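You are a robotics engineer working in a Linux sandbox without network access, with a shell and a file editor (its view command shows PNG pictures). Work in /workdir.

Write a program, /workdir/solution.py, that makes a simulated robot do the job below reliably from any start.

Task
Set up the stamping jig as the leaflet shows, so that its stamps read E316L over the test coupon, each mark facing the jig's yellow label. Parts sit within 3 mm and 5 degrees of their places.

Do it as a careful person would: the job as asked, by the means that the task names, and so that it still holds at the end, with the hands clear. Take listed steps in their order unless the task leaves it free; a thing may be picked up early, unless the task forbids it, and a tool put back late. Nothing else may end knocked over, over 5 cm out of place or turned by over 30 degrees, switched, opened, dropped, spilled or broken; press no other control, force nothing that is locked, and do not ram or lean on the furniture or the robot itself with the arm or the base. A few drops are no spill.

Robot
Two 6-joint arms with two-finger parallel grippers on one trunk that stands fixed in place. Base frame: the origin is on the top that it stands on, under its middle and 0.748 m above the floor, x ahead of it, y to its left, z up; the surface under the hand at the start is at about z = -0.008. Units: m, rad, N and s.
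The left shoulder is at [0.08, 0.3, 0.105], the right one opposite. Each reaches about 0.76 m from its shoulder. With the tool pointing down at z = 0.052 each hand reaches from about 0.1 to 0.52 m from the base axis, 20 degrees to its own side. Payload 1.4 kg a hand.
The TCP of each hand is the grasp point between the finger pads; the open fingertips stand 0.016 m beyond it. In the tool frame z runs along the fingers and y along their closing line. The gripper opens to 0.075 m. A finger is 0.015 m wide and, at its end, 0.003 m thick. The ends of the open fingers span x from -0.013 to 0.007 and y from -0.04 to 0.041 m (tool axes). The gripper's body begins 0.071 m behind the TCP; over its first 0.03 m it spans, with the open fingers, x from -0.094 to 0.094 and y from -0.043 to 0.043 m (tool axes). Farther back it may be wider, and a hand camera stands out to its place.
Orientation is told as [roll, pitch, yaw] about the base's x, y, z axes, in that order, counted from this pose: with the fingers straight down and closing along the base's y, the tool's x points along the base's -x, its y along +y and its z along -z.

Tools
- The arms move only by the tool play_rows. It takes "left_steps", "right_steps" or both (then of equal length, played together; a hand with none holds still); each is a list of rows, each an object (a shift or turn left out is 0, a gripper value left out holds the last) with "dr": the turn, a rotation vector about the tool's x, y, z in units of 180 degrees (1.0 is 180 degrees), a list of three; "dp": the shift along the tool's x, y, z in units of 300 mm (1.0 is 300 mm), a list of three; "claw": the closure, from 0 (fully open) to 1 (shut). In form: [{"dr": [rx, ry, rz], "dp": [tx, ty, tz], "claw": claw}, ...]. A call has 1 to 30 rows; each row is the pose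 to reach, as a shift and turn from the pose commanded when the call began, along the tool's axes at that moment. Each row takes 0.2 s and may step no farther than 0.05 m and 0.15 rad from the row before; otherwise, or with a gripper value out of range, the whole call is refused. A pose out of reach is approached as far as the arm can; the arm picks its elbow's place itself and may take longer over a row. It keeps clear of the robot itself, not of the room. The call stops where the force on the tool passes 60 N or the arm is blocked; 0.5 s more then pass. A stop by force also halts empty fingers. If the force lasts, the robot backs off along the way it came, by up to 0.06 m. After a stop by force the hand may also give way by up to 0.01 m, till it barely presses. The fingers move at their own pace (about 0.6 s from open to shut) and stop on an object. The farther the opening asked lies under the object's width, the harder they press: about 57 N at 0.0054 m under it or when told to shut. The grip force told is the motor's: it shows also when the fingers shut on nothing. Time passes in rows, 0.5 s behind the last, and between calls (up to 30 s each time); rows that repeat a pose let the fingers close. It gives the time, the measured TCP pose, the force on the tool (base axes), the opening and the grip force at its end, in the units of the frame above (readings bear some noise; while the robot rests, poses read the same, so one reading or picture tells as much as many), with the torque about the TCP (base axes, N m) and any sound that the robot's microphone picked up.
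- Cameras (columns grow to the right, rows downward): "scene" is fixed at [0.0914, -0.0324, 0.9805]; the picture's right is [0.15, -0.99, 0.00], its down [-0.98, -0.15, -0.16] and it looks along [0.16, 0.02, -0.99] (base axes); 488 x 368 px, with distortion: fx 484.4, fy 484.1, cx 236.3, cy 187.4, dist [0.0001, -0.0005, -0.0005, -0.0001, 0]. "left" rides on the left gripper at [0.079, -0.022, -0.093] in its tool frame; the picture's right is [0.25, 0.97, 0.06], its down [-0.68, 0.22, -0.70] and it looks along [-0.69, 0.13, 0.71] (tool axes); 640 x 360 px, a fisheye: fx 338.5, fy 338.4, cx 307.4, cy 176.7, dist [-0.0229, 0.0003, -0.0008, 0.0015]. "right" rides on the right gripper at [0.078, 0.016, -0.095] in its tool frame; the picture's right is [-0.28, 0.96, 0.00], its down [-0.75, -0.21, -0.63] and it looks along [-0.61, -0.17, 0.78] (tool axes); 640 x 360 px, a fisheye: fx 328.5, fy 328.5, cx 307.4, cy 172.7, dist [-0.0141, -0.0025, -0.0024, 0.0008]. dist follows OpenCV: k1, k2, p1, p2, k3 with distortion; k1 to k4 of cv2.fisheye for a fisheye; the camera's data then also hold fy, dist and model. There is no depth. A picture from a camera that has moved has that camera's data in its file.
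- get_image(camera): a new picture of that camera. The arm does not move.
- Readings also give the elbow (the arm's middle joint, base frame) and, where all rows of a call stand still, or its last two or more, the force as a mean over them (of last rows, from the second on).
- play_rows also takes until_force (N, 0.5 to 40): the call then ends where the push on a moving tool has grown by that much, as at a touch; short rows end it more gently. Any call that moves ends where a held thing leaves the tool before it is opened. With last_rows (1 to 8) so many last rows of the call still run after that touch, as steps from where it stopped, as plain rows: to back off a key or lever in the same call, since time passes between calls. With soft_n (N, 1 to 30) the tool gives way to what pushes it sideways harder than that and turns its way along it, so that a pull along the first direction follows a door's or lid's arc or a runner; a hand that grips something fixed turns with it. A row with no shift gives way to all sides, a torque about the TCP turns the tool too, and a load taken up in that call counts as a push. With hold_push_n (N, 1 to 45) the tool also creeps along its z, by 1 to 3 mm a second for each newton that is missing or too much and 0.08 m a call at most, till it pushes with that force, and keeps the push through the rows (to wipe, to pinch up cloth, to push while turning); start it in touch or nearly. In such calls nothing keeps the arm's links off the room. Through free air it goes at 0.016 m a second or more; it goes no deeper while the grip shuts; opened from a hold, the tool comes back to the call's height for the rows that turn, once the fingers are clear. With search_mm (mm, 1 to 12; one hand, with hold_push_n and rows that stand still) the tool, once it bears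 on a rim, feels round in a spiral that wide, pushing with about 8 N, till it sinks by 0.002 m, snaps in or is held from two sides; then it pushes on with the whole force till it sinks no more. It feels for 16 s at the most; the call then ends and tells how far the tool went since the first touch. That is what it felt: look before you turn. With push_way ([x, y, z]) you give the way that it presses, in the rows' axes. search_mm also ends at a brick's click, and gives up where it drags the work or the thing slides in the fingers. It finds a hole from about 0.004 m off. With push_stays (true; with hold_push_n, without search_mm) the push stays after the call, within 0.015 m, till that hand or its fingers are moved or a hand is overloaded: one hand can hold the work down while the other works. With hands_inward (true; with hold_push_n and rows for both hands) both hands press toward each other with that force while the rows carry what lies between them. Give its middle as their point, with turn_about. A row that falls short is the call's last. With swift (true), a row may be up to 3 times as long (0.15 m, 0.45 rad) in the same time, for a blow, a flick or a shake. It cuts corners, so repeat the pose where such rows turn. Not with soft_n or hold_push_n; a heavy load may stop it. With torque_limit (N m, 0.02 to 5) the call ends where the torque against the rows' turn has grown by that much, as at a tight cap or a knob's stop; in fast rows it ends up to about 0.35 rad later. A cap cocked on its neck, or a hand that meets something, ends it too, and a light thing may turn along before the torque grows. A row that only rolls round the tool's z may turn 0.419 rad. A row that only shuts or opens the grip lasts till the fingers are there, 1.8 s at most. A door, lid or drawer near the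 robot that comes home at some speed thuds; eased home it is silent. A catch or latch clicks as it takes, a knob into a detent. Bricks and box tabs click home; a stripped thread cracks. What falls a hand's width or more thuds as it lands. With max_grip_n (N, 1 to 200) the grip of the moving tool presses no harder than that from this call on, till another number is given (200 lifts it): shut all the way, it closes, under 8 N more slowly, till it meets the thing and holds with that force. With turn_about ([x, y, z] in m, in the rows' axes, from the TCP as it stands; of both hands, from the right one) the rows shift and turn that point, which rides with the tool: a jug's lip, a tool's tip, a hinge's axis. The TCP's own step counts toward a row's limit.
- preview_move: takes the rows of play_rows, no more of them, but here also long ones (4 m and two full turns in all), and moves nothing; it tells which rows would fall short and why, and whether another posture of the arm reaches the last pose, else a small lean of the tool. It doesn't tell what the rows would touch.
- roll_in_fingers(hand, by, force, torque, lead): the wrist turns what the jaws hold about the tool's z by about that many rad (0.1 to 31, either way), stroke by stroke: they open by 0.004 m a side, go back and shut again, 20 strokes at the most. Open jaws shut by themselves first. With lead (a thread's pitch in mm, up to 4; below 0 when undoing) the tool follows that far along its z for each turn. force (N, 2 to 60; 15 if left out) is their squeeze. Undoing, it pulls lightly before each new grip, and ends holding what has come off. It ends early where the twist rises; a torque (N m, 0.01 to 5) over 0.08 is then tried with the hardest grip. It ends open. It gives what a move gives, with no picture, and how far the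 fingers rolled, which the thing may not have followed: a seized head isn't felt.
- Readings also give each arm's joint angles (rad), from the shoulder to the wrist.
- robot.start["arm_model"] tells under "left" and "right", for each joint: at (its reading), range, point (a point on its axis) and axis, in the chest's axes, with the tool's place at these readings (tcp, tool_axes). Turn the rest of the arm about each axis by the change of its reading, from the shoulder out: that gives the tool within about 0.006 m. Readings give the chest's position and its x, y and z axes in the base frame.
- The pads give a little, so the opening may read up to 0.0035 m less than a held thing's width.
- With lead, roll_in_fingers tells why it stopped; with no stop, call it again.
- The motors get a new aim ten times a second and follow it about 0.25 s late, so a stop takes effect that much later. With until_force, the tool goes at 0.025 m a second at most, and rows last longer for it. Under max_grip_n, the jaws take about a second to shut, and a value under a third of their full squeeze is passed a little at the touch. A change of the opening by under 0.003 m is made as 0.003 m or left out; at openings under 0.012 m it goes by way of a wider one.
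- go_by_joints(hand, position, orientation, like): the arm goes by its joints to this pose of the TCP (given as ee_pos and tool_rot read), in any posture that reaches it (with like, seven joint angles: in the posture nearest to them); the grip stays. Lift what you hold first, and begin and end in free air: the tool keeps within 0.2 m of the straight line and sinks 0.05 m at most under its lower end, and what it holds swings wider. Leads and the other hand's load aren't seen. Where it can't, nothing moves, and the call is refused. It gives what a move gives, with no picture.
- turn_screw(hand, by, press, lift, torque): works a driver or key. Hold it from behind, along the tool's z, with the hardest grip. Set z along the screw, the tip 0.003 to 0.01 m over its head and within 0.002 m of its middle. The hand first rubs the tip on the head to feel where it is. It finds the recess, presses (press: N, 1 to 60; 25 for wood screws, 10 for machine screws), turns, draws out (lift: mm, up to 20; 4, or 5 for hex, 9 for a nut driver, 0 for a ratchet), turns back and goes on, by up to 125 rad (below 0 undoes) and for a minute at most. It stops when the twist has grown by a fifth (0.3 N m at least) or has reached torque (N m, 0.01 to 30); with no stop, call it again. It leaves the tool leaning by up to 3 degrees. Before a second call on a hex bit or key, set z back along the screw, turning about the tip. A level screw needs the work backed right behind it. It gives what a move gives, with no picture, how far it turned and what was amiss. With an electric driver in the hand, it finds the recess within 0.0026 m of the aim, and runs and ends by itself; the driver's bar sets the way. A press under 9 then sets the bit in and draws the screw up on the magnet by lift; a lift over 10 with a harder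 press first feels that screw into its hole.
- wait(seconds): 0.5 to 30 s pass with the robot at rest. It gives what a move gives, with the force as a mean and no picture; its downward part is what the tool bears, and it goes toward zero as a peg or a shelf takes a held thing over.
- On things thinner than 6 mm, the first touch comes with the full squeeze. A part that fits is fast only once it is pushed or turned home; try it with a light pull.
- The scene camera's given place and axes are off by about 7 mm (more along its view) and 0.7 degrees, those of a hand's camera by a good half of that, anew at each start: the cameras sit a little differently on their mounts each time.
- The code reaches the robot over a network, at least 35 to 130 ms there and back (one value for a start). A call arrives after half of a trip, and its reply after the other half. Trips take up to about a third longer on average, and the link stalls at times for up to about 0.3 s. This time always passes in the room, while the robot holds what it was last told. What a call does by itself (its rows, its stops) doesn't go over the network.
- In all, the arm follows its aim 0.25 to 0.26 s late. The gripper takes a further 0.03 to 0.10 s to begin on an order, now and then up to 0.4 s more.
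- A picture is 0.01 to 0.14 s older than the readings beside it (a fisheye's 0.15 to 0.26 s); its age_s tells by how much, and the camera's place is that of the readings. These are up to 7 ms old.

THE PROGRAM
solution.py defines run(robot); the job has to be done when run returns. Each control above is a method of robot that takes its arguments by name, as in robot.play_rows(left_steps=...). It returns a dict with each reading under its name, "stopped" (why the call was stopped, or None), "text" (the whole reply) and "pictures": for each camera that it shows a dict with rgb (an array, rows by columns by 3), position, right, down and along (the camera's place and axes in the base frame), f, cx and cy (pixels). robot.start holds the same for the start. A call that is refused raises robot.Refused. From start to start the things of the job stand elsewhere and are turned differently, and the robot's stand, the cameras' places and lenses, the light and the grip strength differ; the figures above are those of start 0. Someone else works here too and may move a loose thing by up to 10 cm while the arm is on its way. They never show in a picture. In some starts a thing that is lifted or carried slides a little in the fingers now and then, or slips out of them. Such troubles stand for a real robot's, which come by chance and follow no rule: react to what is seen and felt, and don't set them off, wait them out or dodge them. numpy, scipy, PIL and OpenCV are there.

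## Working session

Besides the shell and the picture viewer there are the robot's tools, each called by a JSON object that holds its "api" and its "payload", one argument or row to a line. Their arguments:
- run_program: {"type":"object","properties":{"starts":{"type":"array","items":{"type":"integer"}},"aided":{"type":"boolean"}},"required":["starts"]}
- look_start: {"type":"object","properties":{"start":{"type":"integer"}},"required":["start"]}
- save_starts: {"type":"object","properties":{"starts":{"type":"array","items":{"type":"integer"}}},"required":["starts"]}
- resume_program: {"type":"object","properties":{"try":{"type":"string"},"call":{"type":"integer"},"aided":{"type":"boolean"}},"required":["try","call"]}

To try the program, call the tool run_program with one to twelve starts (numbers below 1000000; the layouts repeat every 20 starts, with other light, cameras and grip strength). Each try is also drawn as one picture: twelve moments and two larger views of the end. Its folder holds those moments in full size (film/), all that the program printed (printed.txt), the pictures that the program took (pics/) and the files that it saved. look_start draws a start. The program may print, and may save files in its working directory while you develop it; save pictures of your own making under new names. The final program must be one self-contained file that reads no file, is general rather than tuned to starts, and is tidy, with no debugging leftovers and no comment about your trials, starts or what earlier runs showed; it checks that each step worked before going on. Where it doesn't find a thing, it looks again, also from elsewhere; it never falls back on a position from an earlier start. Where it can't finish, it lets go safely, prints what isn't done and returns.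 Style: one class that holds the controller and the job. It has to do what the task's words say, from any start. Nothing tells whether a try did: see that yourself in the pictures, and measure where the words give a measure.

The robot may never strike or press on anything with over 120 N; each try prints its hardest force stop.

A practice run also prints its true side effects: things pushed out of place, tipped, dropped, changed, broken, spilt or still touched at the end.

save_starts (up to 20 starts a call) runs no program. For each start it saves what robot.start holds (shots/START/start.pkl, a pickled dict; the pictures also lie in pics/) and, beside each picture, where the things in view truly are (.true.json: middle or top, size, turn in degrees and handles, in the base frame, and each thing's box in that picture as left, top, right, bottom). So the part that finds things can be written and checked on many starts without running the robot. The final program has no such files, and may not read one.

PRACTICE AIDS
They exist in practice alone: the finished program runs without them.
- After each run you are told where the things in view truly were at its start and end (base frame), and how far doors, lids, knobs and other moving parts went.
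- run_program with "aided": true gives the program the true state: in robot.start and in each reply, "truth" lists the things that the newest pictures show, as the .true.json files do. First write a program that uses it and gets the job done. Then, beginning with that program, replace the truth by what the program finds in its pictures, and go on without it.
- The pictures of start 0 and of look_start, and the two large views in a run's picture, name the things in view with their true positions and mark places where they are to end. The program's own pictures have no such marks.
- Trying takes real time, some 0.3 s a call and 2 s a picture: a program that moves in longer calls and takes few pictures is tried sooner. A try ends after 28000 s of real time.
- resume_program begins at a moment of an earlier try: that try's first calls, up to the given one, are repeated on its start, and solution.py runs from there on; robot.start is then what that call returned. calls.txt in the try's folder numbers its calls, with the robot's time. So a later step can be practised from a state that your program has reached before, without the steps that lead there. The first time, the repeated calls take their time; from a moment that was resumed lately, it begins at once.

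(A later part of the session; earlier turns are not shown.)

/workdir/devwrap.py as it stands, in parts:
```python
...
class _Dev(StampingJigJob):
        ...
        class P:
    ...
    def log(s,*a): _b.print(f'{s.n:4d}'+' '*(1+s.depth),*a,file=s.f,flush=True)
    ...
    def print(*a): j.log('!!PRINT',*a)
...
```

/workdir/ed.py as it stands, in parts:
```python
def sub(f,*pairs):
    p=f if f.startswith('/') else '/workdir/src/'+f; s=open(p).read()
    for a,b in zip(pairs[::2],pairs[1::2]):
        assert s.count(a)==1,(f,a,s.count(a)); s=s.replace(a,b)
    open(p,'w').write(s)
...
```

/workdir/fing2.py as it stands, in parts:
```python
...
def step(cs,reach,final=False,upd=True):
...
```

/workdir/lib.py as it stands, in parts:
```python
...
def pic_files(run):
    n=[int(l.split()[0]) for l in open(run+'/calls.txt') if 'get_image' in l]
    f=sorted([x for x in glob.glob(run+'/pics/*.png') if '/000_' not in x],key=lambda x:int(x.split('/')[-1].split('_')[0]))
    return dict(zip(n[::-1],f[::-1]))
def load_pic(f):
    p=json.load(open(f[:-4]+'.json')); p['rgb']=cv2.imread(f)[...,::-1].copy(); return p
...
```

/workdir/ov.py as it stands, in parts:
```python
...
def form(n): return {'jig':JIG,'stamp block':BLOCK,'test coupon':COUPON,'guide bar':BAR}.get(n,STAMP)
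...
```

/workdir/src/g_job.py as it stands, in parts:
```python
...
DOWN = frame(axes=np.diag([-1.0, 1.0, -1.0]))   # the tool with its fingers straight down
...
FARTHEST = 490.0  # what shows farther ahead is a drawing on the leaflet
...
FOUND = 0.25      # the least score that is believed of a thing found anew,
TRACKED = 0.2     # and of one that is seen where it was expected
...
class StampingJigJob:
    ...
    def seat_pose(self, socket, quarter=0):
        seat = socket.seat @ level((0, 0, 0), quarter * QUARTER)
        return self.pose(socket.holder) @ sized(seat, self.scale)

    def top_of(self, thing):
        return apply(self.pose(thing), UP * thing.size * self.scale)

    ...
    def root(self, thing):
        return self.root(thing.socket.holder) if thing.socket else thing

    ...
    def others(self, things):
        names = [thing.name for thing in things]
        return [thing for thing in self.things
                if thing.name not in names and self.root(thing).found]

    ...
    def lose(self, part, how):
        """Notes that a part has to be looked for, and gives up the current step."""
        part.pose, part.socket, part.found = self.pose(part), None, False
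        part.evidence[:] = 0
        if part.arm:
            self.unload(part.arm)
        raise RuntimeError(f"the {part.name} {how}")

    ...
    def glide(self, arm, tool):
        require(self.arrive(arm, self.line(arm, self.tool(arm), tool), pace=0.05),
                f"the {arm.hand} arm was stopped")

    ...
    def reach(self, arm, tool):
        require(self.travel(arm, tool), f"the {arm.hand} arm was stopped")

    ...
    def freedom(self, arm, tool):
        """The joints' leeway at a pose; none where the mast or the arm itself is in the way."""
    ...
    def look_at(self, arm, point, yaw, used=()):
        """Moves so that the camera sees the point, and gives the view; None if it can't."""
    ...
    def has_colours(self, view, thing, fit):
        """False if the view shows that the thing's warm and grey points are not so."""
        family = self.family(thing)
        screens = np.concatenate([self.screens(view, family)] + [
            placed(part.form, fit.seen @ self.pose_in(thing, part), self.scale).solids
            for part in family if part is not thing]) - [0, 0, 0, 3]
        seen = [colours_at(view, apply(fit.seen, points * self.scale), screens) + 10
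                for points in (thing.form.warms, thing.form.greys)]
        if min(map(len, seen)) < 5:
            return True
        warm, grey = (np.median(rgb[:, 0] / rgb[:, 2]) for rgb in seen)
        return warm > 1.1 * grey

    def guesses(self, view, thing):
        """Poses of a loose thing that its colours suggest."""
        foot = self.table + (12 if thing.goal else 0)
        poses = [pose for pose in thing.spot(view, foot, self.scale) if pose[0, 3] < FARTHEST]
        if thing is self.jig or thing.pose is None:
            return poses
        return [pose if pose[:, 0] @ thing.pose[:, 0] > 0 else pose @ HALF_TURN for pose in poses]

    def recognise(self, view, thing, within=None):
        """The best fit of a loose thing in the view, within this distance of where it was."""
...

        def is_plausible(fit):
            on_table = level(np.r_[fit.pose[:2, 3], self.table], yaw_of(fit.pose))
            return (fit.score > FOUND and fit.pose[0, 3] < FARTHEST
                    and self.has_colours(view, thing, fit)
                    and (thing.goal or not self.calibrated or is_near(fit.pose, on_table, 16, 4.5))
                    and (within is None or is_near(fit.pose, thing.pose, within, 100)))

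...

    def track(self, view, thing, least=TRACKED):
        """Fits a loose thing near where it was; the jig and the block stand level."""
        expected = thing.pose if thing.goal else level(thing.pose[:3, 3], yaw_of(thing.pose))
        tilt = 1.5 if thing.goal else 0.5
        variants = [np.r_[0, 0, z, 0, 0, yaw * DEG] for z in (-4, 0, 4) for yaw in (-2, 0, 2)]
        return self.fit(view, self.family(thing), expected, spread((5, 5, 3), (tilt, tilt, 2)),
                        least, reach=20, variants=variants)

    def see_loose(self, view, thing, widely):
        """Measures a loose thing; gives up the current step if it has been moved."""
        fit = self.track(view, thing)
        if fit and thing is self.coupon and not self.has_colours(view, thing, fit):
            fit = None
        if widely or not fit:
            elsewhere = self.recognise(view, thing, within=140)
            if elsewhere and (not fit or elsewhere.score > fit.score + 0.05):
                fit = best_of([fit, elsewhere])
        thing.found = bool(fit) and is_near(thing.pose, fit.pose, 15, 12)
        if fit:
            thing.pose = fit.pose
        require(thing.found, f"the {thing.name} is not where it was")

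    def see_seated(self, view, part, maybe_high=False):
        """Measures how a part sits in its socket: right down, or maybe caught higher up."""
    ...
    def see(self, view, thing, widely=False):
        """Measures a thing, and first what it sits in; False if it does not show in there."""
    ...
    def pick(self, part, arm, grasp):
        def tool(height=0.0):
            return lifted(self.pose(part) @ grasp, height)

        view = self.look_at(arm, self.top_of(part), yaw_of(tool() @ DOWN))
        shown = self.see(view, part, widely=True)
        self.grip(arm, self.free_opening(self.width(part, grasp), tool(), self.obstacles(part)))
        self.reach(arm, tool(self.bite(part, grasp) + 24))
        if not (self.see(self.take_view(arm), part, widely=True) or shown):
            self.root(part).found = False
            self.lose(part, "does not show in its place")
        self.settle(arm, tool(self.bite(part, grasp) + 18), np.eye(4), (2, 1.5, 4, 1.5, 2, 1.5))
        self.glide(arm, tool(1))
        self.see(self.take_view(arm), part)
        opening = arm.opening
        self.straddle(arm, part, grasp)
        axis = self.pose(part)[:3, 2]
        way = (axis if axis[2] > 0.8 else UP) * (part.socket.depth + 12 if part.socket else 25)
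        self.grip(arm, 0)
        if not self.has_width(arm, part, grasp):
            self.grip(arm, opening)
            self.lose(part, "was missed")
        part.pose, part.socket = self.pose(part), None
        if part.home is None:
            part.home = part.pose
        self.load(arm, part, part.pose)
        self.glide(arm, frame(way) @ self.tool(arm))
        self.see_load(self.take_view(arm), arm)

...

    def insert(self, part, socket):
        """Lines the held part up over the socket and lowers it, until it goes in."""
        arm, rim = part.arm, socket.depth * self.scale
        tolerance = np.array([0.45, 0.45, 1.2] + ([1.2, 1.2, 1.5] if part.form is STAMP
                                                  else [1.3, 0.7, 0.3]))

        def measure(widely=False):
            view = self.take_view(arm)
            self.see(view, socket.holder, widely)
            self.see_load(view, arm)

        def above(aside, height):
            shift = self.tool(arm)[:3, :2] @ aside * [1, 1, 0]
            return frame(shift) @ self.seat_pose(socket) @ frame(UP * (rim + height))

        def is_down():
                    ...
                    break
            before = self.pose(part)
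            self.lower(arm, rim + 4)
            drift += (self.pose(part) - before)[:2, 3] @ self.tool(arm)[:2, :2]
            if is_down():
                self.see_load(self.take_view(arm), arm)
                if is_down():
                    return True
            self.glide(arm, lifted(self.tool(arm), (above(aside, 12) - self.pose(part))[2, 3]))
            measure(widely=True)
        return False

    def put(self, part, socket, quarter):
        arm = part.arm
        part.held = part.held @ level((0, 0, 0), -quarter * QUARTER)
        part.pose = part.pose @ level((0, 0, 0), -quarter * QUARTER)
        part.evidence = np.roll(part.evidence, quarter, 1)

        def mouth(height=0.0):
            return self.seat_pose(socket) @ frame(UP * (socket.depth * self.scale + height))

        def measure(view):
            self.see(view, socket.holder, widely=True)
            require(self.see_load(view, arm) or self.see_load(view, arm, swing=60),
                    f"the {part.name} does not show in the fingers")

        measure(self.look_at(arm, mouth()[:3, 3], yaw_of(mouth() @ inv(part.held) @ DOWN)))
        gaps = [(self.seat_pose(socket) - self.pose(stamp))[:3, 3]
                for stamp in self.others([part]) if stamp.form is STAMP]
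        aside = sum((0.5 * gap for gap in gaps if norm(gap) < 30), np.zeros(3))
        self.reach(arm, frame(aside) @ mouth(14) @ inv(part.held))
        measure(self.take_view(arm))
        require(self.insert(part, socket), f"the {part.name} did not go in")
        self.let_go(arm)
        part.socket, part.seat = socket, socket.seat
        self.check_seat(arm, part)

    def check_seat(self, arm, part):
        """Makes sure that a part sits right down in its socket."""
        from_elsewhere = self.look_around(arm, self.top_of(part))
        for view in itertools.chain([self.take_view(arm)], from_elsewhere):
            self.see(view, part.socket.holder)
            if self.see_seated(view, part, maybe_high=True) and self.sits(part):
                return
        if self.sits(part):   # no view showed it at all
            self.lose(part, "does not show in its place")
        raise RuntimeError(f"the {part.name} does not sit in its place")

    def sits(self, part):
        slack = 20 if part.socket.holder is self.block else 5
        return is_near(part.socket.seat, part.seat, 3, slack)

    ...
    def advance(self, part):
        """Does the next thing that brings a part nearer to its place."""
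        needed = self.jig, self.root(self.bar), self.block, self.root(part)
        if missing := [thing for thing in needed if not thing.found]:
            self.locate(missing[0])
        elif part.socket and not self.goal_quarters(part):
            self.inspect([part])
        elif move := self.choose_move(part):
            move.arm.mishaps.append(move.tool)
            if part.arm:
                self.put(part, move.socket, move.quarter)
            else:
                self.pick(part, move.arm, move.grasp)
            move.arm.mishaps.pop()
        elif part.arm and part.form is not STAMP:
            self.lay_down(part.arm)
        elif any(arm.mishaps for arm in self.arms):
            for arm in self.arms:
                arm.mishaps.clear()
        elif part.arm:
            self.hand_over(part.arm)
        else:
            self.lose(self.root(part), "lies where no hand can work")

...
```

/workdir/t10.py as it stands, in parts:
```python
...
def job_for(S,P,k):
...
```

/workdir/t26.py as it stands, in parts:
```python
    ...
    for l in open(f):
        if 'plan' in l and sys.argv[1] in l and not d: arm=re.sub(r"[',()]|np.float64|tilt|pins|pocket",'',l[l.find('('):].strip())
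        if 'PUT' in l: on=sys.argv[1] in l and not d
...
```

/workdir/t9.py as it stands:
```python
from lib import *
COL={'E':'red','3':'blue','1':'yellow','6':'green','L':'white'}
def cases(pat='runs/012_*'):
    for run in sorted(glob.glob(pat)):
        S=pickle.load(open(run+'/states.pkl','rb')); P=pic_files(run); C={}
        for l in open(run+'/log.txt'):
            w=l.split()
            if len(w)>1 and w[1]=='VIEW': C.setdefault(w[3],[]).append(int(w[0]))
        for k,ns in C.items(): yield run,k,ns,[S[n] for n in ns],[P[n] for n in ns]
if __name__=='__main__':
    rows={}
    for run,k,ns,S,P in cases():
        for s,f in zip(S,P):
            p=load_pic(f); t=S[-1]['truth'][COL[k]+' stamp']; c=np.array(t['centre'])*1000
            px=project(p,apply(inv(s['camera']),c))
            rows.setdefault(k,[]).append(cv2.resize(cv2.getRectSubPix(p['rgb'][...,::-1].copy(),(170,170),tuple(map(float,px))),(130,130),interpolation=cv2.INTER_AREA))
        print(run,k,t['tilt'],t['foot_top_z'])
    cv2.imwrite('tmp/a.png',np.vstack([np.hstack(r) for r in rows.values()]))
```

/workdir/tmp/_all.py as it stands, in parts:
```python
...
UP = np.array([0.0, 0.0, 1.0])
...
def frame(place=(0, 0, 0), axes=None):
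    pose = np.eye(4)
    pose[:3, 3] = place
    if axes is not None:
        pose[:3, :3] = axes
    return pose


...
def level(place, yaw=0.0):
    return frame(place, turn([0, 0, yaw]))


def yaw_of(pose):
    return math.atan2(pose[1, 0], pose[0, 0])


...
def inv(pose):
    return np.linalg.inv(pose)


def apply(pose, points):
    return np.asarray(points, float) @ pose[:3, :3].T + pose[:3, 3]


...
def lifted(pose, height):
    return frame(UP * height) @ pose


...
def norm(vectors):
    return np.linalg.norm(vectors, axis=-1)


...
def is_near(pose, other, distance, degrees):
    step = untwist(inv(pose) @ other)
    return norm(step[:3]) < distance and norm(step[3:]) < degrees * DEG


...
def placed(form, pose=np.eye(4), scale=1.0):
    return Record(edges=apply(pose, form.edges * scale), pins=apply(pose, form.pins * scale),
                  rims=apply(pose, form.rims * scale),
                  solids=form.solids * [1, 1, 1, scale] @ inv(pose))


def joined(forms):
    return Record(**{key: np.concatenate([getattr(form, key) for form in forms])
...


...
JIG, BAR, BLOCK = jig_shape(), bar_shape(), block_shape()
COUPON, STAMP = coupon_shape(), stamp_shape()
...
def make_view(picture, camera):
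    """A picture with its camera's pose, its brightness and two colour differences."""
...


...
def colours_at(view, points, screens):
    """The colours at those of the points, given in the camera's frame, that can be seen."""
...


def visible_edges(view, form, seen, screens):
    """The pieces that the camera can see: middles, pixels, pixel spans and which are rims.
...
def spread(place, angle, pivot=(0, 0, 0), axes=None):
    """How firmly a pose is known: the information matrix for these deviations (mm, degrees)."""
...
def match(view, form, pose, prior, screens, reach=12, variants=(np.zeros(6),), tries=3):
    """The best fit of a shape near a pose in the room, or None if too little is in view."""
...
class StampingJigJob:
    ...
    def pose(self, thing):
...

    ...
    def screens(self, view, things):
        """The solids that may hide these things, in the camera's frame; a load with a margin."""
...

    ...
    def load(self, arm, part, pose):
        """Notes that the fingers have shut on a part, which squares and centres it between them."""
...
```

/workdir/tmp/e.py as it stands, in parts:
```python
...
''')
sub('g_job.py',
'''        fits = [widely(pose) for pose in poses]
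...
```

View /workdir/tmp/a.png

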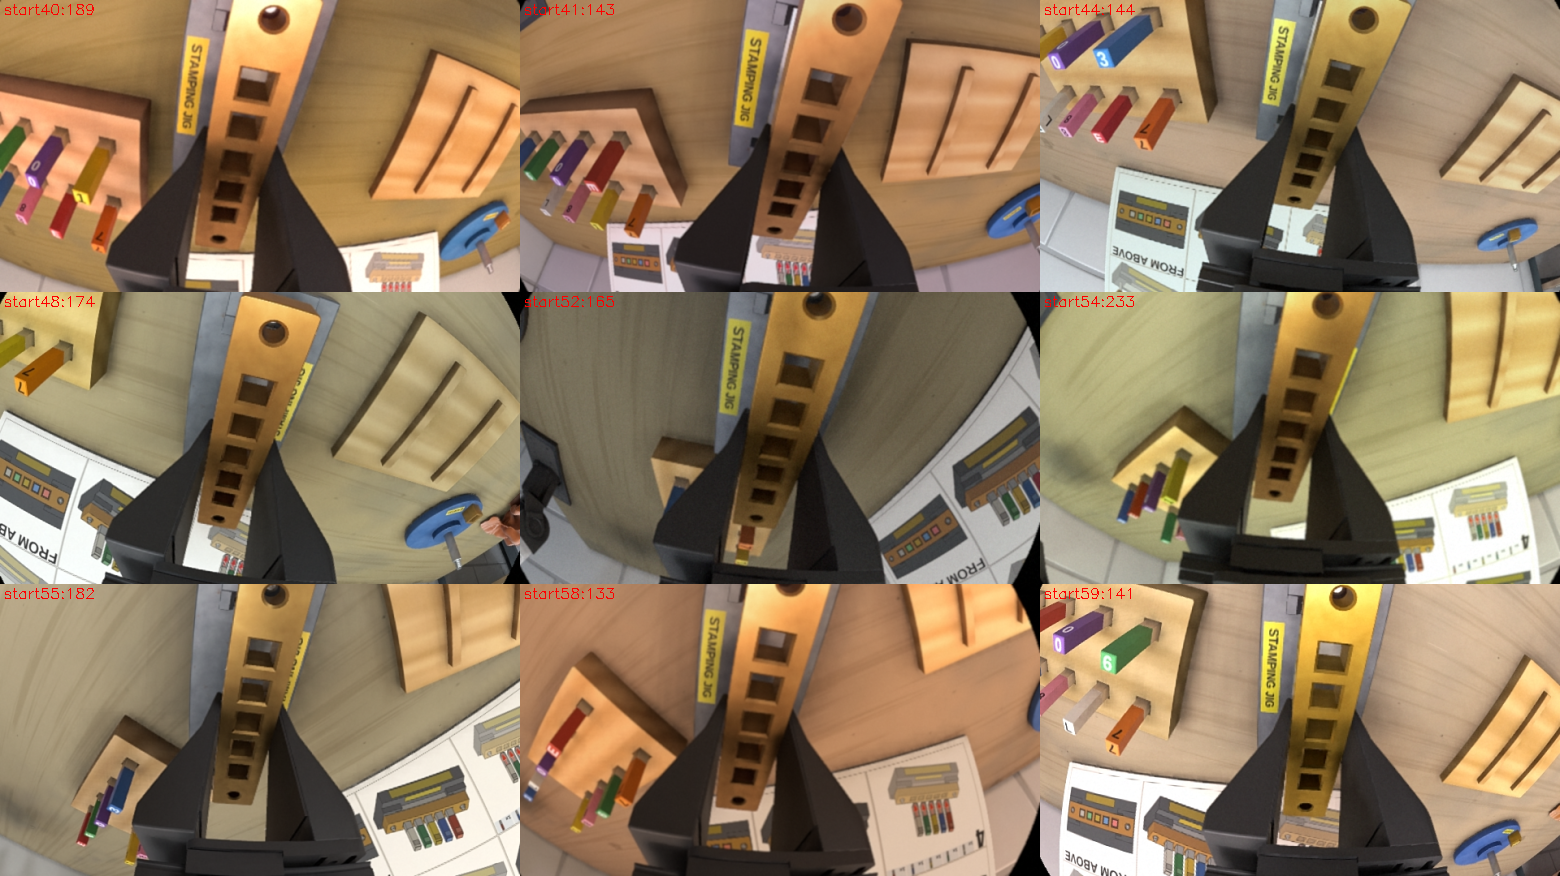

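```bash
cd /workdir && cat lib.py | head -60; cat t25.py | head -50; cat src/f_arm.py
```

```text
import glob,pickle,time,sys
_src=''.join(open(f).read() for f in sorted(glob.glob('/workdir/src/*.py')))
open('/workdir/tmp/_all.py','w').write(_src)
exec(compile(_src,'/workdir/tmp/_all.py','exec'))
from tr import truth, start as load_start
np.set_printoptions(suppress=True,linewidth=200,precision=2)
def tp(t): c=np.array(t['centre'])*1000; return level([c[0],c[1],t['foot_top_z'][0]*1000],t['yaw']*DEG)
import json
def pic_files(run):
    n=[int(l.split()[0]) for l in open(run+'/calls.txt') if 'get_image' in l]
    f=sorted([x for x in glob.glob(run+'/pics/*.png') if '/000_' not in x],key=lambda x:int(x.split('/')[-1].split('_')[0]))
    return dict(zip(n[::-1],f[::-1]))
def load_pic(f):
    p=json.load(open(f[:-4]+'.json')); p['rgb']=cv2.imread(f)[...,::-1].copy(); return p
def form(n): return {'jig':JIG,'stamp block':BLOCK,'test coupon':COUPON,'guide bar':BAR}.get(n,STAMP)
from t10 import *
from multiprocessing import Pool
def one(a):
    run,n=a; S=pickle.load(open(run+'/states.pkl','rb')); P=pic_files(run)
    j,(v,),_=job_for([S[n]],[P[n]],'E'); j.calibrated=True; j.coupon.home=np.eye(4); t=S[n]['truth']['test coupon']; c=np.array(t['centre'])*1000
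    G=[int(norm(j.middle_of(j.coupon,g)-c)) for g in j.guesses(v,j.coupon)]
    f=j.recognise(v,j.coupon)
    return f"{n}: g{min(G,default=-1)} "+(f"{f.score:.2f} e{norm(j.middle_of(j.coupon,f.pose)-c):.0f} {'side' if abs(f.pose[2,2])<.7 else 'flat'}" if f else '-')
if __name__=='__main__':
  for run in sys.argv[1:]:
    run='runs/'+run; A=[(run,int(l.split()[0])) for l in open(run+'/log.txt') if 'recognise test coupon' in l][:14]
    print(run,*Pool(2).map(one,A),sep=' | ')
# ---------------------------------------------------------------- the arms
# Six joints move: base, shoulder, elbow, wrist pitch, wrist yaw and roll.

JOINTS = [0, 1, 3, 4, 5, 6]
WIDE_OPEN = 75.0
SQUARE_POSTURE = np.array([0, 0, QUARTER, QUARTER, QUARTER, 0])
FRICTION = np.array([4.5, 8.0, 7.0, 5.0, 7.0, 6.0]) / 1000   # how far a joint trails its aim
SCATTER = np.array([2.0, 2.5, 2.0, 1.5, 1.5, 2.0]) / 1000    # by how much it misses a small step
BACKLASH = np.array([0.2, 0.05, 0.03, 0.02, 0.04, 0.1]) * DEG
USUAL_OFFSETS = np.array([1.5, 1.5, 2, 2, 2, 4.5]) * DEG     # by how much a reading may be off
LINK_LOADS = np.array([30.6, 18.5, 13.7]) / 1000             # N m for each mm that a link leans
GIVE = np.array([0.07, 0.22, 0.4]) * DEG                     # unmeasured bend for each N m


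def link_moves(screws, turns):
    """How each link moves when the joints turn by so much; the turns may be stacked."""
    moves = [np.eye(4)]
    for screw, angle in zip(screws, np.moveaxis(turns, -1, 0)[..., None, None]):
        moves.append(moves[-1] @ (np.eye(4) + np.sin(angle) * screw
                                  + (1 - np.cos(angle)) * screw @ screw))
    return np.array(moves[1:])


def make_arm(start, hand):
    """An arm's model, restated for the posture in which its links are square to each other.

    Its mishaps are tool poses at which a step failed; barred ones are not to be tried again.
    """
    model = start["arm_model"][hand]
    at, limits, points, axes = (np.array(model[key])[JOINTS]
                                for key in ("at", "range", "point", "axis"))
    points, axes = points * 1000, axes / norm(axes)[:, None]
    screws = np.zeros((6, 4, 4))
    screws[:, :3, :3] = np.cross(np.eye(3), axes[:, None])
    screws[:, :3, 3] = np.cross(points, axes)
    moves = told_pose(start["chest position"], start["chest axes"]) @ link_moves(
        screws, SQUARE_POSTURE - at)
    limits[2, 0] = max(limits[2, 0], 0.6)   # never stretch the elbow right out
    return Record(hand=hand, limits=limits, screws=moves @ screws @ inv(moves),
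                  points=np.array([apply(*pair) for pair in zip(moves, points)]),
                  signs=np.sign(np.einsum("jab,jb->j", moves[:, :3, :3], axes)),
                  home=moves[-1] @ told_pose(model["tcp"], model["tool_axes"]),
                  angles=at, aim=at, aim_known=False, offsets=np.zeros(6), slack=np.zeros(6),
                  friction=FRICTION, lead=np.zeros(6), droop=np.zeros(6), parked=False,
                  lens=start["pictures"][hand], mount=None, opening=WIDE_OPEN, load=None,
                  mishaps=[], barred=[])


def read_tool(arm, angles):
    """The tool's pose as the robot reckons it from these angles."""
    return link_moves(arm.screws, np.asarray(angles) - SQUARE_POSTURE)[-1] @ arm.home


def rows_to(arm, aims, claw=None):
    """The rows that take the arm from its last command through these joint aims."""
    steps = untwist(inv(read_tool(arm, arm.aim)) @ read_tool(arm, aims))
    return [{"dp": (step[:3] / 300).tolist(), "dr": (step[3:] / math.pi).tolist(),
             **({} if claw is None else {"claw": claw})} for step in steps]


def sag(arm, angles):
    pitches = np.cumsum((angles - SQUARE_POSTURE)[..., 1:4], -1)
    spans = np.diff(arm.points[[1, 2, 3, 5]], axis=0)
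    leans = spans[:, 0] * np.cos(pitches) + spans[:, 2] * np.sin(pitches)
    return (leans * LINK_LOADS) @ np.tril(np.ones((3, 3))) * GIVE @ np.eye(6)[1:4]


def true_tool(arm, angles):
    return read_tool(arm, angles + arm.offsets + sag(arm, angles))


def angles_for(arm, tool):
    """The readings at which the tool truly has this pose; past the limits if out of reach."""
    base, shoulder, elbow, wrist, yaw_point, roll_point = arm.points
    crossing = np.r_[roll_point[:2], yaw_point[2]]
    move = tool @ inv(arm.home)
    target = apply(move, crossing) - base
    bearing = math.atan2(target[1], target[0])
    rest = turn([0, 0, -bearing]) @ move[:3, :3]
    pitch, yaw = math.atan2(rest[0, 2], rest[2, 2]), -math.asin(np.clip(rest[1, 2], -1, 1))
    reach = (turn([0, 0, -bearing]) @ target + base - shoulder
             + turn([0, pitch, 0]) @ (wrist - crossing))[::2]
    upper, fore = norm((elbow - shoulder)[::2]), norm((wrist - elbow)[::2])
    bend = math.acos(np.clip((reach @ reach - upper ** 2 - fore ** 2) / (2 * upper * fore), -1, 1))
    lift = math.atan2(*reach) - math.atan2(fore * math.sin(bend), upper + fore * math.cos(bend))
    bend -= math.atan2(*(wrist - elbow)[::2])
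    turns = [bearing, lift, bend, pitch - lift - bend, yaw, math.atan2(rest[1, 0], rest[1, 1])]
    angles = SQUARE_POSTURE + arm.signs * turns - arm.offsets
    return angles - sag(arm, angles - sag(arm, angles))


def leeway(arm, angles):
    """How far the nearest joint is from its limit."""
    return np.minimum(angles - arm.limits[:, 0], arm.limits[:, 1] - angles).min()


def calibrate(arms, sightings, table, scale):
    """Sets the arms' joint offsets from sightings of level things; gives table height and scale.

    Sightings with the same key show one thing at one place.
    """
    keys = list(dict.fromkeys(s.key for s in sightings))
    latest = {s.key: [*s.pose[:2, 3], yaw_of(s.pose)] for s in sightings}
    arm_noise = inv(spread(0.6, 0.2))
    groups = []
    for number, arm in enumerate(arms):
        rows = [(s.angles + sag(arm, s.angles), keys.index(s.key), s.seen,
                 np.linalg.cholesky(inv(inv(s.firmness) + arm_noise)))
                for s in sightings if s.arm is arm]
        if rows:
            groups.append((number, arm, *map(np.array, zip(*rows))))

    def misfits(values):
        offsets, (height, size), places = values[:12].reshape(2, 6), values[12:14], values[14:]
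        poses = np.array([level((x, y, height), yaw) for x, y, yaw in places.reshape(-1, 3)])
        parts = [offsets / USUAL_OFFSETS, height / 8, (size - 1) / 0.05]
        for number, arm, angles, which, seen, weights in groups:
            cameras = read_tool(arm, angles + offsets[number]) @ arm.mount
            errors = untwist(inv(cameras @ sized(seen, size)) @ poses[which])
            errors = np.einsum("na,nab->nb", errors, weights)
            parts.append(errors / (1 + norm(errors)[:, None] ** 2 / 16) ** 0.25)
        return np.concatenate([np.ravel(part) for part in parts])

    start = np.concatenate([arm.offsets for arm in arms] + [[table, scale]] + list(latest.values()))
    values = least_squares(misfits, start, x_scale="jac", ftol=1e-4, max_nfev=25).x
    for arm, offsets in zip(arms, values[:12].reshape(2, 6)):
        arm.offsets = offsets
    return values[12], values[13]
```

```bash
cd /workdir && sed -n 1,30p t10.py; cat > t27.py <<'E'
from t10 import *
def prof(run,n,ref=None):
    run='runs/'+run; S=pickle.load(open(run+'/states.pkl','rb')); P=pic_files(run)
    F=pickle.load(open(run+'/fits.pkl','rb'))
    e=max((e for e in F if int(e[0].split('_')[0])==n and e[1]=='jig'),key=lambda e:e[5])
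    sh=joined([placed(form(m),Q,e[3]) for m,Q in e[2]]); v=make_view(load_pic(P[n]),e[8]); pose=e[8]@e[4]
    out=[]
    for dx in range(-12,13,2):
        f=match(v,sh,pose@frame((dx,0,0)),spread((.05,3,3),(.5,.5,2)),e[7],reach=12)
        out.append(f'{f.merit:.1f}/{(inv(pose)@f.pose)[2,3]:.0f}')
    print(run[-7:],n,len(visible_edges(v,sh,e[4],e[7])[0]),*out)
for a in sys.argv[1:]:
    r,n=a.split(':'); prof(r,int(n))
E
python3 t27.py 026_start54:221 026_start54:223 026_start54:229 026_start54:233 026_start54:240 025_start48:174 026_start55:182 025_start40:189 026_start52:165; python3 ov.py 026_start54 3 1.2 "221:jig" "223:jig" "229:jig"
```

```text
from t9 import *
def job_for(S,P,k):
    class R: start=load_start(0); Refused=Exception
    j=StampingJigJob(R); s=S[-1]; j.table,j.scale=s['table'],s['scale']
    socks={x.name:x for x in j.slots+j.holes+[j.coupon.goal,j.bar.goal]}
    for t,(n,f,p,so,seat,mark) in zip(j.things,s['things']):
        t.name,t.found,t.pose,t.socket,t.seat,t.mark=n,f,p,socks.get(so),seat,mark
    views=[]
    for s,f in zip(S,P): v=make_view(load_pic(f),s['camera']); v.hand,v.screens=s['hand'],s['screens']; views.append(v)
    return j,views,next(t for t in j.stamps if t.name=='stamp '+k)
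if __name__=='__main__':
  for run,k,ns,S,P in cases():
    j,views,st=job_for(S,P,k); t=S[-1]['truth'][COL[k]+' stamp']; c=np.array(t['centre'])*1000
    t0=time.process_time(); place=np.r_[st.pose[:2,3],j.table]; sc=[j.screens(v,[st]) for v in views]
    G=spot_stamp(views,sc,MARKS[k][0],place,j.scale)
    neg=[(o.name[-1],round(float(spot_stamp(views,sc,MARKS[o.name[-1]][0],place,j.scale)[0].score),2)) for o in j.stamps if o.socket and o.name[-1] in TEXT]
    print(run[-7:],k,int(norm((c-place)[:2])),' | '.join(f"{g.score:.2f} {(apply(g.pose,UP*40*j.scale)-c).round()} {math.acos(g.pose[2,2])/DEG:.0f}" for g in G[:2]),neg,round((time.process_time()-t0)/(1+len(neg)),1))
start54 221 182 8.3/0 8.3/0 10.4/-1 10.7/1 14.1/-5 28.7/-3 37.5/-0 25.2/3 24.3/4 16.6/6 10.5/1 8.5/2 10.7/1
start54 223 53 5.0/-0 4.2/0 5.2/0 5.7/-0 4.2/0 1.8/-0 3.9/-0 3.7/0 3.3/0 4.0/-0 3.8/-0 3.0/0 2.6/-0
start54 229 45 12.3/0 10.4/0 12.0/0 12.2/0 11.5/-0 11.7/-0 12.2/0 11.5/-0 11.3/-0 11.2/-0 10.9/-0 10.3/-0 10.3/-0
start54 233 48 12.1/0 11.0/0 11.1/0 10.9/0 11.7/0 11.9/-0 11.8/0 11.6/0 11.6/0 11.3/-0 10.3/0 10.9/-0 10.6/-0
start54 240 45 13.4/0 12.1/0 12.7/0 12.9/0 11.8/0 12.8/0 12.9/0 11.9/0 11.2/0 11.3/-0 11.4/-0 10.6/-0 10.6/0
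start48 174 62 16.0/-0 16.8/-0 16.2/-0 16.4/-0 15.1/-0 17.6/-0 21.5/-0 18.2/-0 18.2/-0 18.2/-0 17.7/-0 19.3/-0 17.9/-0
start55 182 52 13.9/0 14.7/-0 14.1/0 13.9/-0 14.8/0 15.0/0 17.7/-0 16.1/0 17.1/0 15.5/0 16.3/0 16.5/-0 15.4/0
start40 189 64 13.9/0 14.2/0 15.8/-0 15.4/0 15.1/0 15.3/0 20.2/0 15.3/0 14.2/0 15.3/0 14.7/0 12.4/0 14.0/0
start52 165 62 7.1/0 7.8/0 7.9/0 8.0/0 8.7/0 9.1/0 12.2/0 8.5/0 7.9/0 7.9/0 8.6/0 8.6/0 8.2/0
```

View /workdir/tmp/a.png

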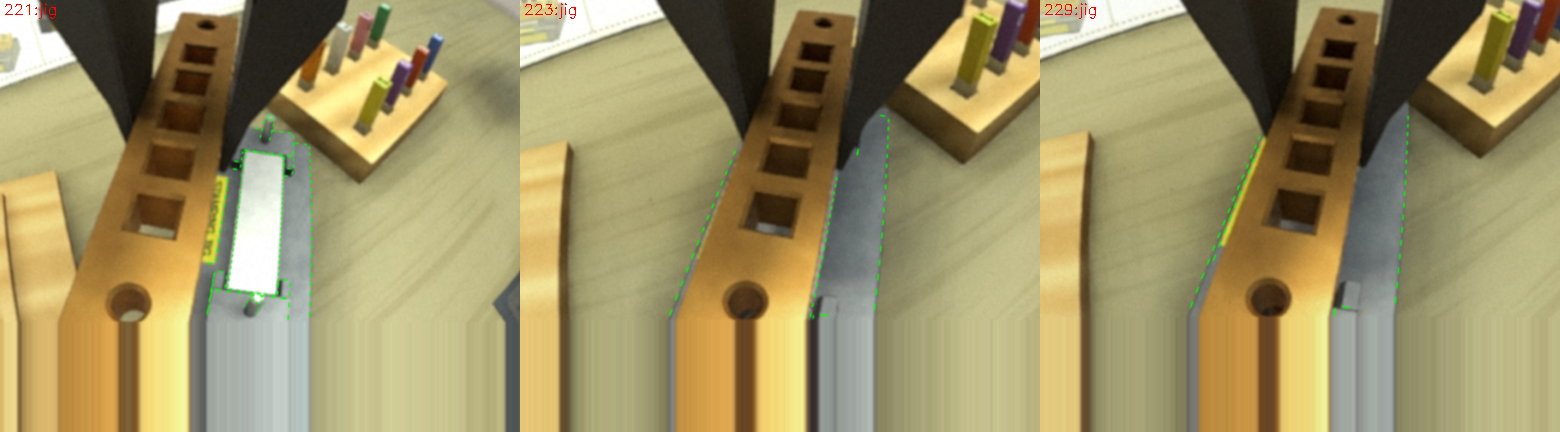

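```bash
cd /workdir && cp -r src tmp/src_v8 && cat > tmp/e1.py <<'E'
from ed import *
sub('g_job.py',
'''        """Notes that a part has to be looked for, and gives up the current step."""
        part.pose, part.socket, part.found = self.pose(part), None, False
''','''        """Notes that a part and its holder have to be looked for; gives up the current step."""
        self.root(part).found = part.found = False
        part.pose, part.socket = self.pose(part), None
''',
'''            self.root(part).found = False
            self.lose(part, "does not show in its place")
''','''            self.lose(part, "does not show in its place")
''',
'''    def track(self, view, thing, least=TRACKED):''','''    def track(self, view, thing, least=TRACKED, unsure=(5, 5, 3)):''',
'''spread((5, 5, 3), (tilt, tilt, 2)),''','''spread(unsure, (tilt, tilt, 2)),''',
'''        fit = self.track(view, thing)
        if fit and thing is self.coupon''','''        blinkered = self.bar.arm and not widely   # the bar hides the ends of what is under it
        fit = self.track(view, thing, unsure=1.2) if blinkered else self.track(view, thing)
        if fit and thing is self.coupon''',
'''            self.glide(arm, lifted(self.tool(arm), (above(aside, 12) - self.pose(part))[2, 3]))
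''','''            self.glide(arm, lifted(self.tool(arm), (above(aside, 12) - self.pose(part))[2, 3]))
            if part is self.bar:
                self.glide(arm, self.hover(part, socket))
''',
'''        gaps = [(self.seat_pose(socket) - self.pose(stamp))[:3, 3]
                for stamp in self.others([part]) if stamp.form is STAMP]
        aside = sum((0.5 * gap for gap in gaps if norm(gap) < 30), np.zeros(3))
        self.reach(arm, frame(aside) @ mouth(14) @ inv(part.held))
''','''        self.reach(arm, self.hover(part, socket))
''',
'''        def mouth(height=0.0):
            return self.seat_pose(socket) @ frame(UP * (socket.depth * self.scale + height))

''','',
'''        measure(self.look_at(arm, mouth()[:3, 3], yaw_of(mouth() @ inv(part.held) @ DOWN)))
''','''        mouth = self.mouth(socket)
        measure(self.look_at(arm, mouth[:3, 3], yaw_of(mouth @ inv(part.held) @ DOWN)))
''',
'''            return frame(shift) @ self.seat_pose(socket) @ frame(UP * (rim + height))
''','''            return frame(shift) @ self.mouth(socket, height)
''',
'''    def top_of(self, thing):''','''    def mouth(self, socket, height=0.0):
        return self.seat_pose(socket) @ frame(UP * (socket.depth * self.scale + height))

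    def top_of(self, thing):''',
'''    def insert(self, part, socket):''','''    def hover(self, part, socket):
        """A pose over the socket but off to the side: clear of stamps, or so that the pins show."""
        arm, tool = part.arm, self.mouth(socket, 14) @ inv(part.held)
        if part is self.bar:
            back = 20 * (self.freedom(arm, tool @ frame((30, 0, 0))) > 0)
            aside = tool[:3, :2] @ [back, -math.copysign(32, arm.mount[1, 3])] * [1, 1, 0]
        else:
            gaps = [(self.seat_pose(socket) - self.pose(stamp))[:3, 3]
                    for stamp in self.others([part]) if stamp.form is STAMP]
            aside = sum((0.5 * gap for gap in gaps if norm(gap) < 30), np.zeros(3))
        return frame(aside) @ tool

    def insert(self, part, socket):''',
'''            self.see(view, part.socket.holder)
            if self.see_seated(view, part, maybe_high=True) and self.sits(part):
                return
''','''            if self.track(view, self.root(part)):
                self.see(view, part.socket.holder)
                if self.see_seated(view, part, maybe_high=True) and self.sits(part):
                    return
''',
'''needed = self.jig, self.root(self.bar), self.block''','''needed = self.root(self.bar), self.jig, self.block''')
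E
PYTHONPATH=. python3 tmp/e1.py; cat > t28.py <<'E'
from t10 import *
run='runs/026_start54'; S=pickle.load(open(run+'/states.pkl','rb')); P=pic_files(run)
for n in (354,360,363,400,404,416,431,438,459):
    j,(v,),_=job_for([S[n]],[P[n]],'E'); j.calibrated=True
    j.jig.pose=S[221]['things'][0][2]; j.bar.pose=S[354]['things'][3][2]; j.bar.socket=None; j.bar.found=j.jig.found=False
    d=lambda p: np.r_[p[:3,3],Rotation.from_matrix(p[:3,:3]).as_euler('xyz',degrees=True)].round()
    g=j.recognise(v,j.jig)
    f=j.recognise(v,j.bar)
    if f: j.bar.pose=f.pose; j.bar.found=True
    h=j.recognise(v,j.jig)
    print(n,'jig alone',g and (round(g.score,2),d(g.pose)),'bar',f and (round(f.score,2),d(f.pose)),'jig',h and (round(h.score,2),d(h.pose)))
E
python3 t28.py | sed 's/np.float64//g; s/array//g; s/  */ /g'
```

```text
354 jig alone None bar ((0.47), ([269., -59., 24., 88., -4., 143.])) jig None
360 jig alone ((0.25), ([250., -33., -0., -1., 1., 145.])) bar ((0.56), ([236., -19., 54., -1., -11., 143.])) jig ((0.38), ([250., -33., -0., -1., 0., 145.]))
363 jig alone ((0.28), ([250., -32., 1., -0., -0., 145.])) bar ((0.54), ([236., -18., 55., -2., -12., 143.])) jig ((0.42), ([250., -32., 1., -0., -0., 145.]))
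400 jig alone ((0.36), ([248., -41., -2., 1., 0., 146.])) bar ((0.27), ([ 269., 495., 31., 93., 1., -138.])) jig ((0.36), ([248., -41., -2., 1., 0., 146.]))
404 jig alone None bar ((0.46), ([238., -19., 53., -1., -12., 143.])) jig ((0.3), ([252., -34., -2., 1., 0., 145.]))
416 jig alone None bar ((0.5), ([234., -20., 51., 2., -11., 144.])) jig ((0.4), ([246., -30., 2., -1., -2., 145.]))
431 jig alone ((0.28), ([252., -19., -9., 1., 3., -33.])) bar ((0.46), ([224., -2., 59., -3., -12., 143.])) jig ((0.35), ([252., -39., 12., 4., -2., -37.]))
438 jig alone ((0.3), ([250., -34., -1., -1., -1., 145.])) bar ((0.59), ([236., -19., 53., -2., -12., 143.])) jig ((0.37), ([250., -34., 0., 0., -0., -35.]))
459 jig alone ((0.31), ([242., -31., -0., -1., -2., 145.])) bar ((0.38), ([230., -21., 45., 1., -8., 144.])) jig ((0.36), ([242., -31., -0., -1., -2., 145.]))
```

```bash
cd /workdir && cat > t29.py <<'E'
from t10 import *
for run in sorted(glob.glob('runs/025*')+glob.glob('runs/026*')):
    S=pickle.load(open(run+'/states.pkl','rb')); P=pic_files(run); F=pickle.load(open(run+'/fits.pkl','rb')); out=[]
    for l in open(run+'/log.txt'):
        if 'LOCATE' in l and 'block' in l: break
        if 'recognise jig' in l and 'None' not in l.split(']')[-1]:
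            n=int(l.split()[0]); j,(v,),_=job_for([S[n]],[P[n]],'from slot 0')
            e=max((e for e in F if int(e[0].split('_')[0])==n and e[1]=='jig'),key=lambda e:e[5])
            sc=j.screens(v,[j.jig])-[0,0,0,3]
            seen=[colours_at(v,apply(e[4],p*j.scale),sc)+10 for p in (JIG.warms,JIG.greys)]
            out.append(f"{min(map(len,seen))}"+(f":{np.median(seen[0][:,0]/seen[0][:,2])/np.median(seen[1][:,0]/seen[1][:,2]):.1f}" if min(map(len,seen)) else ''))
    print(run[-7:],*out)
E
python3 t29.py
```

```text
start40 17:2.9 17:2.7 17:2.7 17:2.8 17:2.7 17:2.7 17:2.4 17:2.5 17:2.3
start41 17:3.0 17:3.0 17:3.0 17:3.2 17:3.0 17:3.1 17:2.4 17:2.5 17:2.1
start42 17:3.0 17:3.2 17:2.4 17:2.9 17:3.2 17:2.9 17:3.4 17:3.9 17:3.2
start43 17:2.2 17:2.2 17:2.0 17:2.2 17:2.2 17:2.2 17:2.1 17:2.2 17:2.0
start44 17:2.1 17:2.0 17:2.0 17:2.1 17:2.0 17:2.0 14:2.0 17:2.1 17:2.0
start45 17:1.9 17:2.0 17:1.8 17:2.0 17:2.0 17:2.0 17:2.0 17:2.1 17:2.0
start46 17:2.3 0 17:2.3 17:2.4 17:2.3 17:2.1 17:2.5 17:2.3 17:2.4
start47 17:3.4 17:3.2 17:3.1 17:3.3 17:3.2 17:3.3 17:3.3 17:3.3 17:2.9
start48 6:2.1 17:1.6 17:2.5 17:2.0 17:2.2 17:2.2 17:2.1 17:2.5 17:2.5 17:2.4
start49 17:2.8 17:2.8 17:2.5 17:2.9 17:2.9 17:2.9 17:2.9 17:3.1 17:2.6
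start50 15:2.0 17:2.0 17:1.9 17:2.0 17:2.1 17:2.0 17:2.3 17:2.1 17:2.0
start51 17:2.3 17:2.3 17:2.2 17:2.2 17:2.2 17:2.3 17:2.0 17:2.1 17:2.0
start52 17:2.2 17:2.3 17:2.0 17:2.2 17:2.3 17:2.3 17:2.3 17:2.5 17:2.2
start53 17:2.3 17:2.2 17:2.0 17:2.2 17:2.2 17:2.2 17:2.7 17:2.7 17:2.5
start54 17:3.5 17:3.3 17:2.9 17:3.2 17:3.2 17:3.6 17:3.5 17:3.7 17:2.9
start55 17:2.4 17:2.5 17:2.1 17:2.3 17:2.5 17:2.6 17:2.5 17:2.8 17:2.2
start56 17:2.5 17:2.4 17:2.3 17:2.5 17:2.5 17:2.5 17:2.5 17:2.5 17:2.3
start57 17:3.2 17:3.0 17:2.7 17:3.0 17:3.1 17:2.9 17:2.9 17:2.5 17:2.4
start58 17:2.1 17:2.1 17:2.1 0 17:2.1 17:2.0 17:2.0 17:2.2 17:1.9
start59 17:2.9 17:2.6 17:2.6 17:2.8 17:2.7 17:2.6 17:2.9 17:2.9 17:2.9
```

```bash
cd /workdir && cat > tmp/e2.py <<'E'
from ed import *
sub('g_job.py',
'''        if min(map(len, seen)) < 5:
            return True
''','''        if min(map(len, seen)) < 5:   # at first, only its label tells which way the jig faces
            return self.calibrated or thing is not self.jig
''',
'''        if thing is self.jig or thing.pose is None:
            return poses
''','''        if thing.pose is None or (thing is self.jig and not self.calibrated):
            return poses
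''',
'''        def is_plausible(fit):
            on_table = level(np.r_[fit.pose[:2, 3], self.table], yaw_of(fit.pose))
            return (fit.score > FOUND and fit.pose[0, 3] < FARTHEST
                    and self.has_colours(view, thing, fit)
                    and (thing.goal or not self.calibrated or is_near(fit.pose, on_table, 16, 4.5))
''','''        def stands_as_before(pose):
            on_table = level(np.r_[pose[:2, 3], self.table], yaw_of(pose))
            return is_near(pose, on_table, 16, 4.5) and pose[:, 0] @ thing.pose[:, 0] > 0

        def is_plausible(fit):
            return (fit.score > FOUND and fit.pose[0, 3] < FARTHEST
                    and self.has_colours(view, thing, fit)
                    and (thing.goal or not self.calibrated or stands_as_before(fit.pose))
''')
E
PYTHONPATH=. python3 tmp/e2.py; ./build.sh; awk 'length>100' src/*.py; python3 ov.py 026_start54 2 2.2 "105:coupon" "124:coupon" "186:coupon" "189:coupon"
```

```text
(no output)
```

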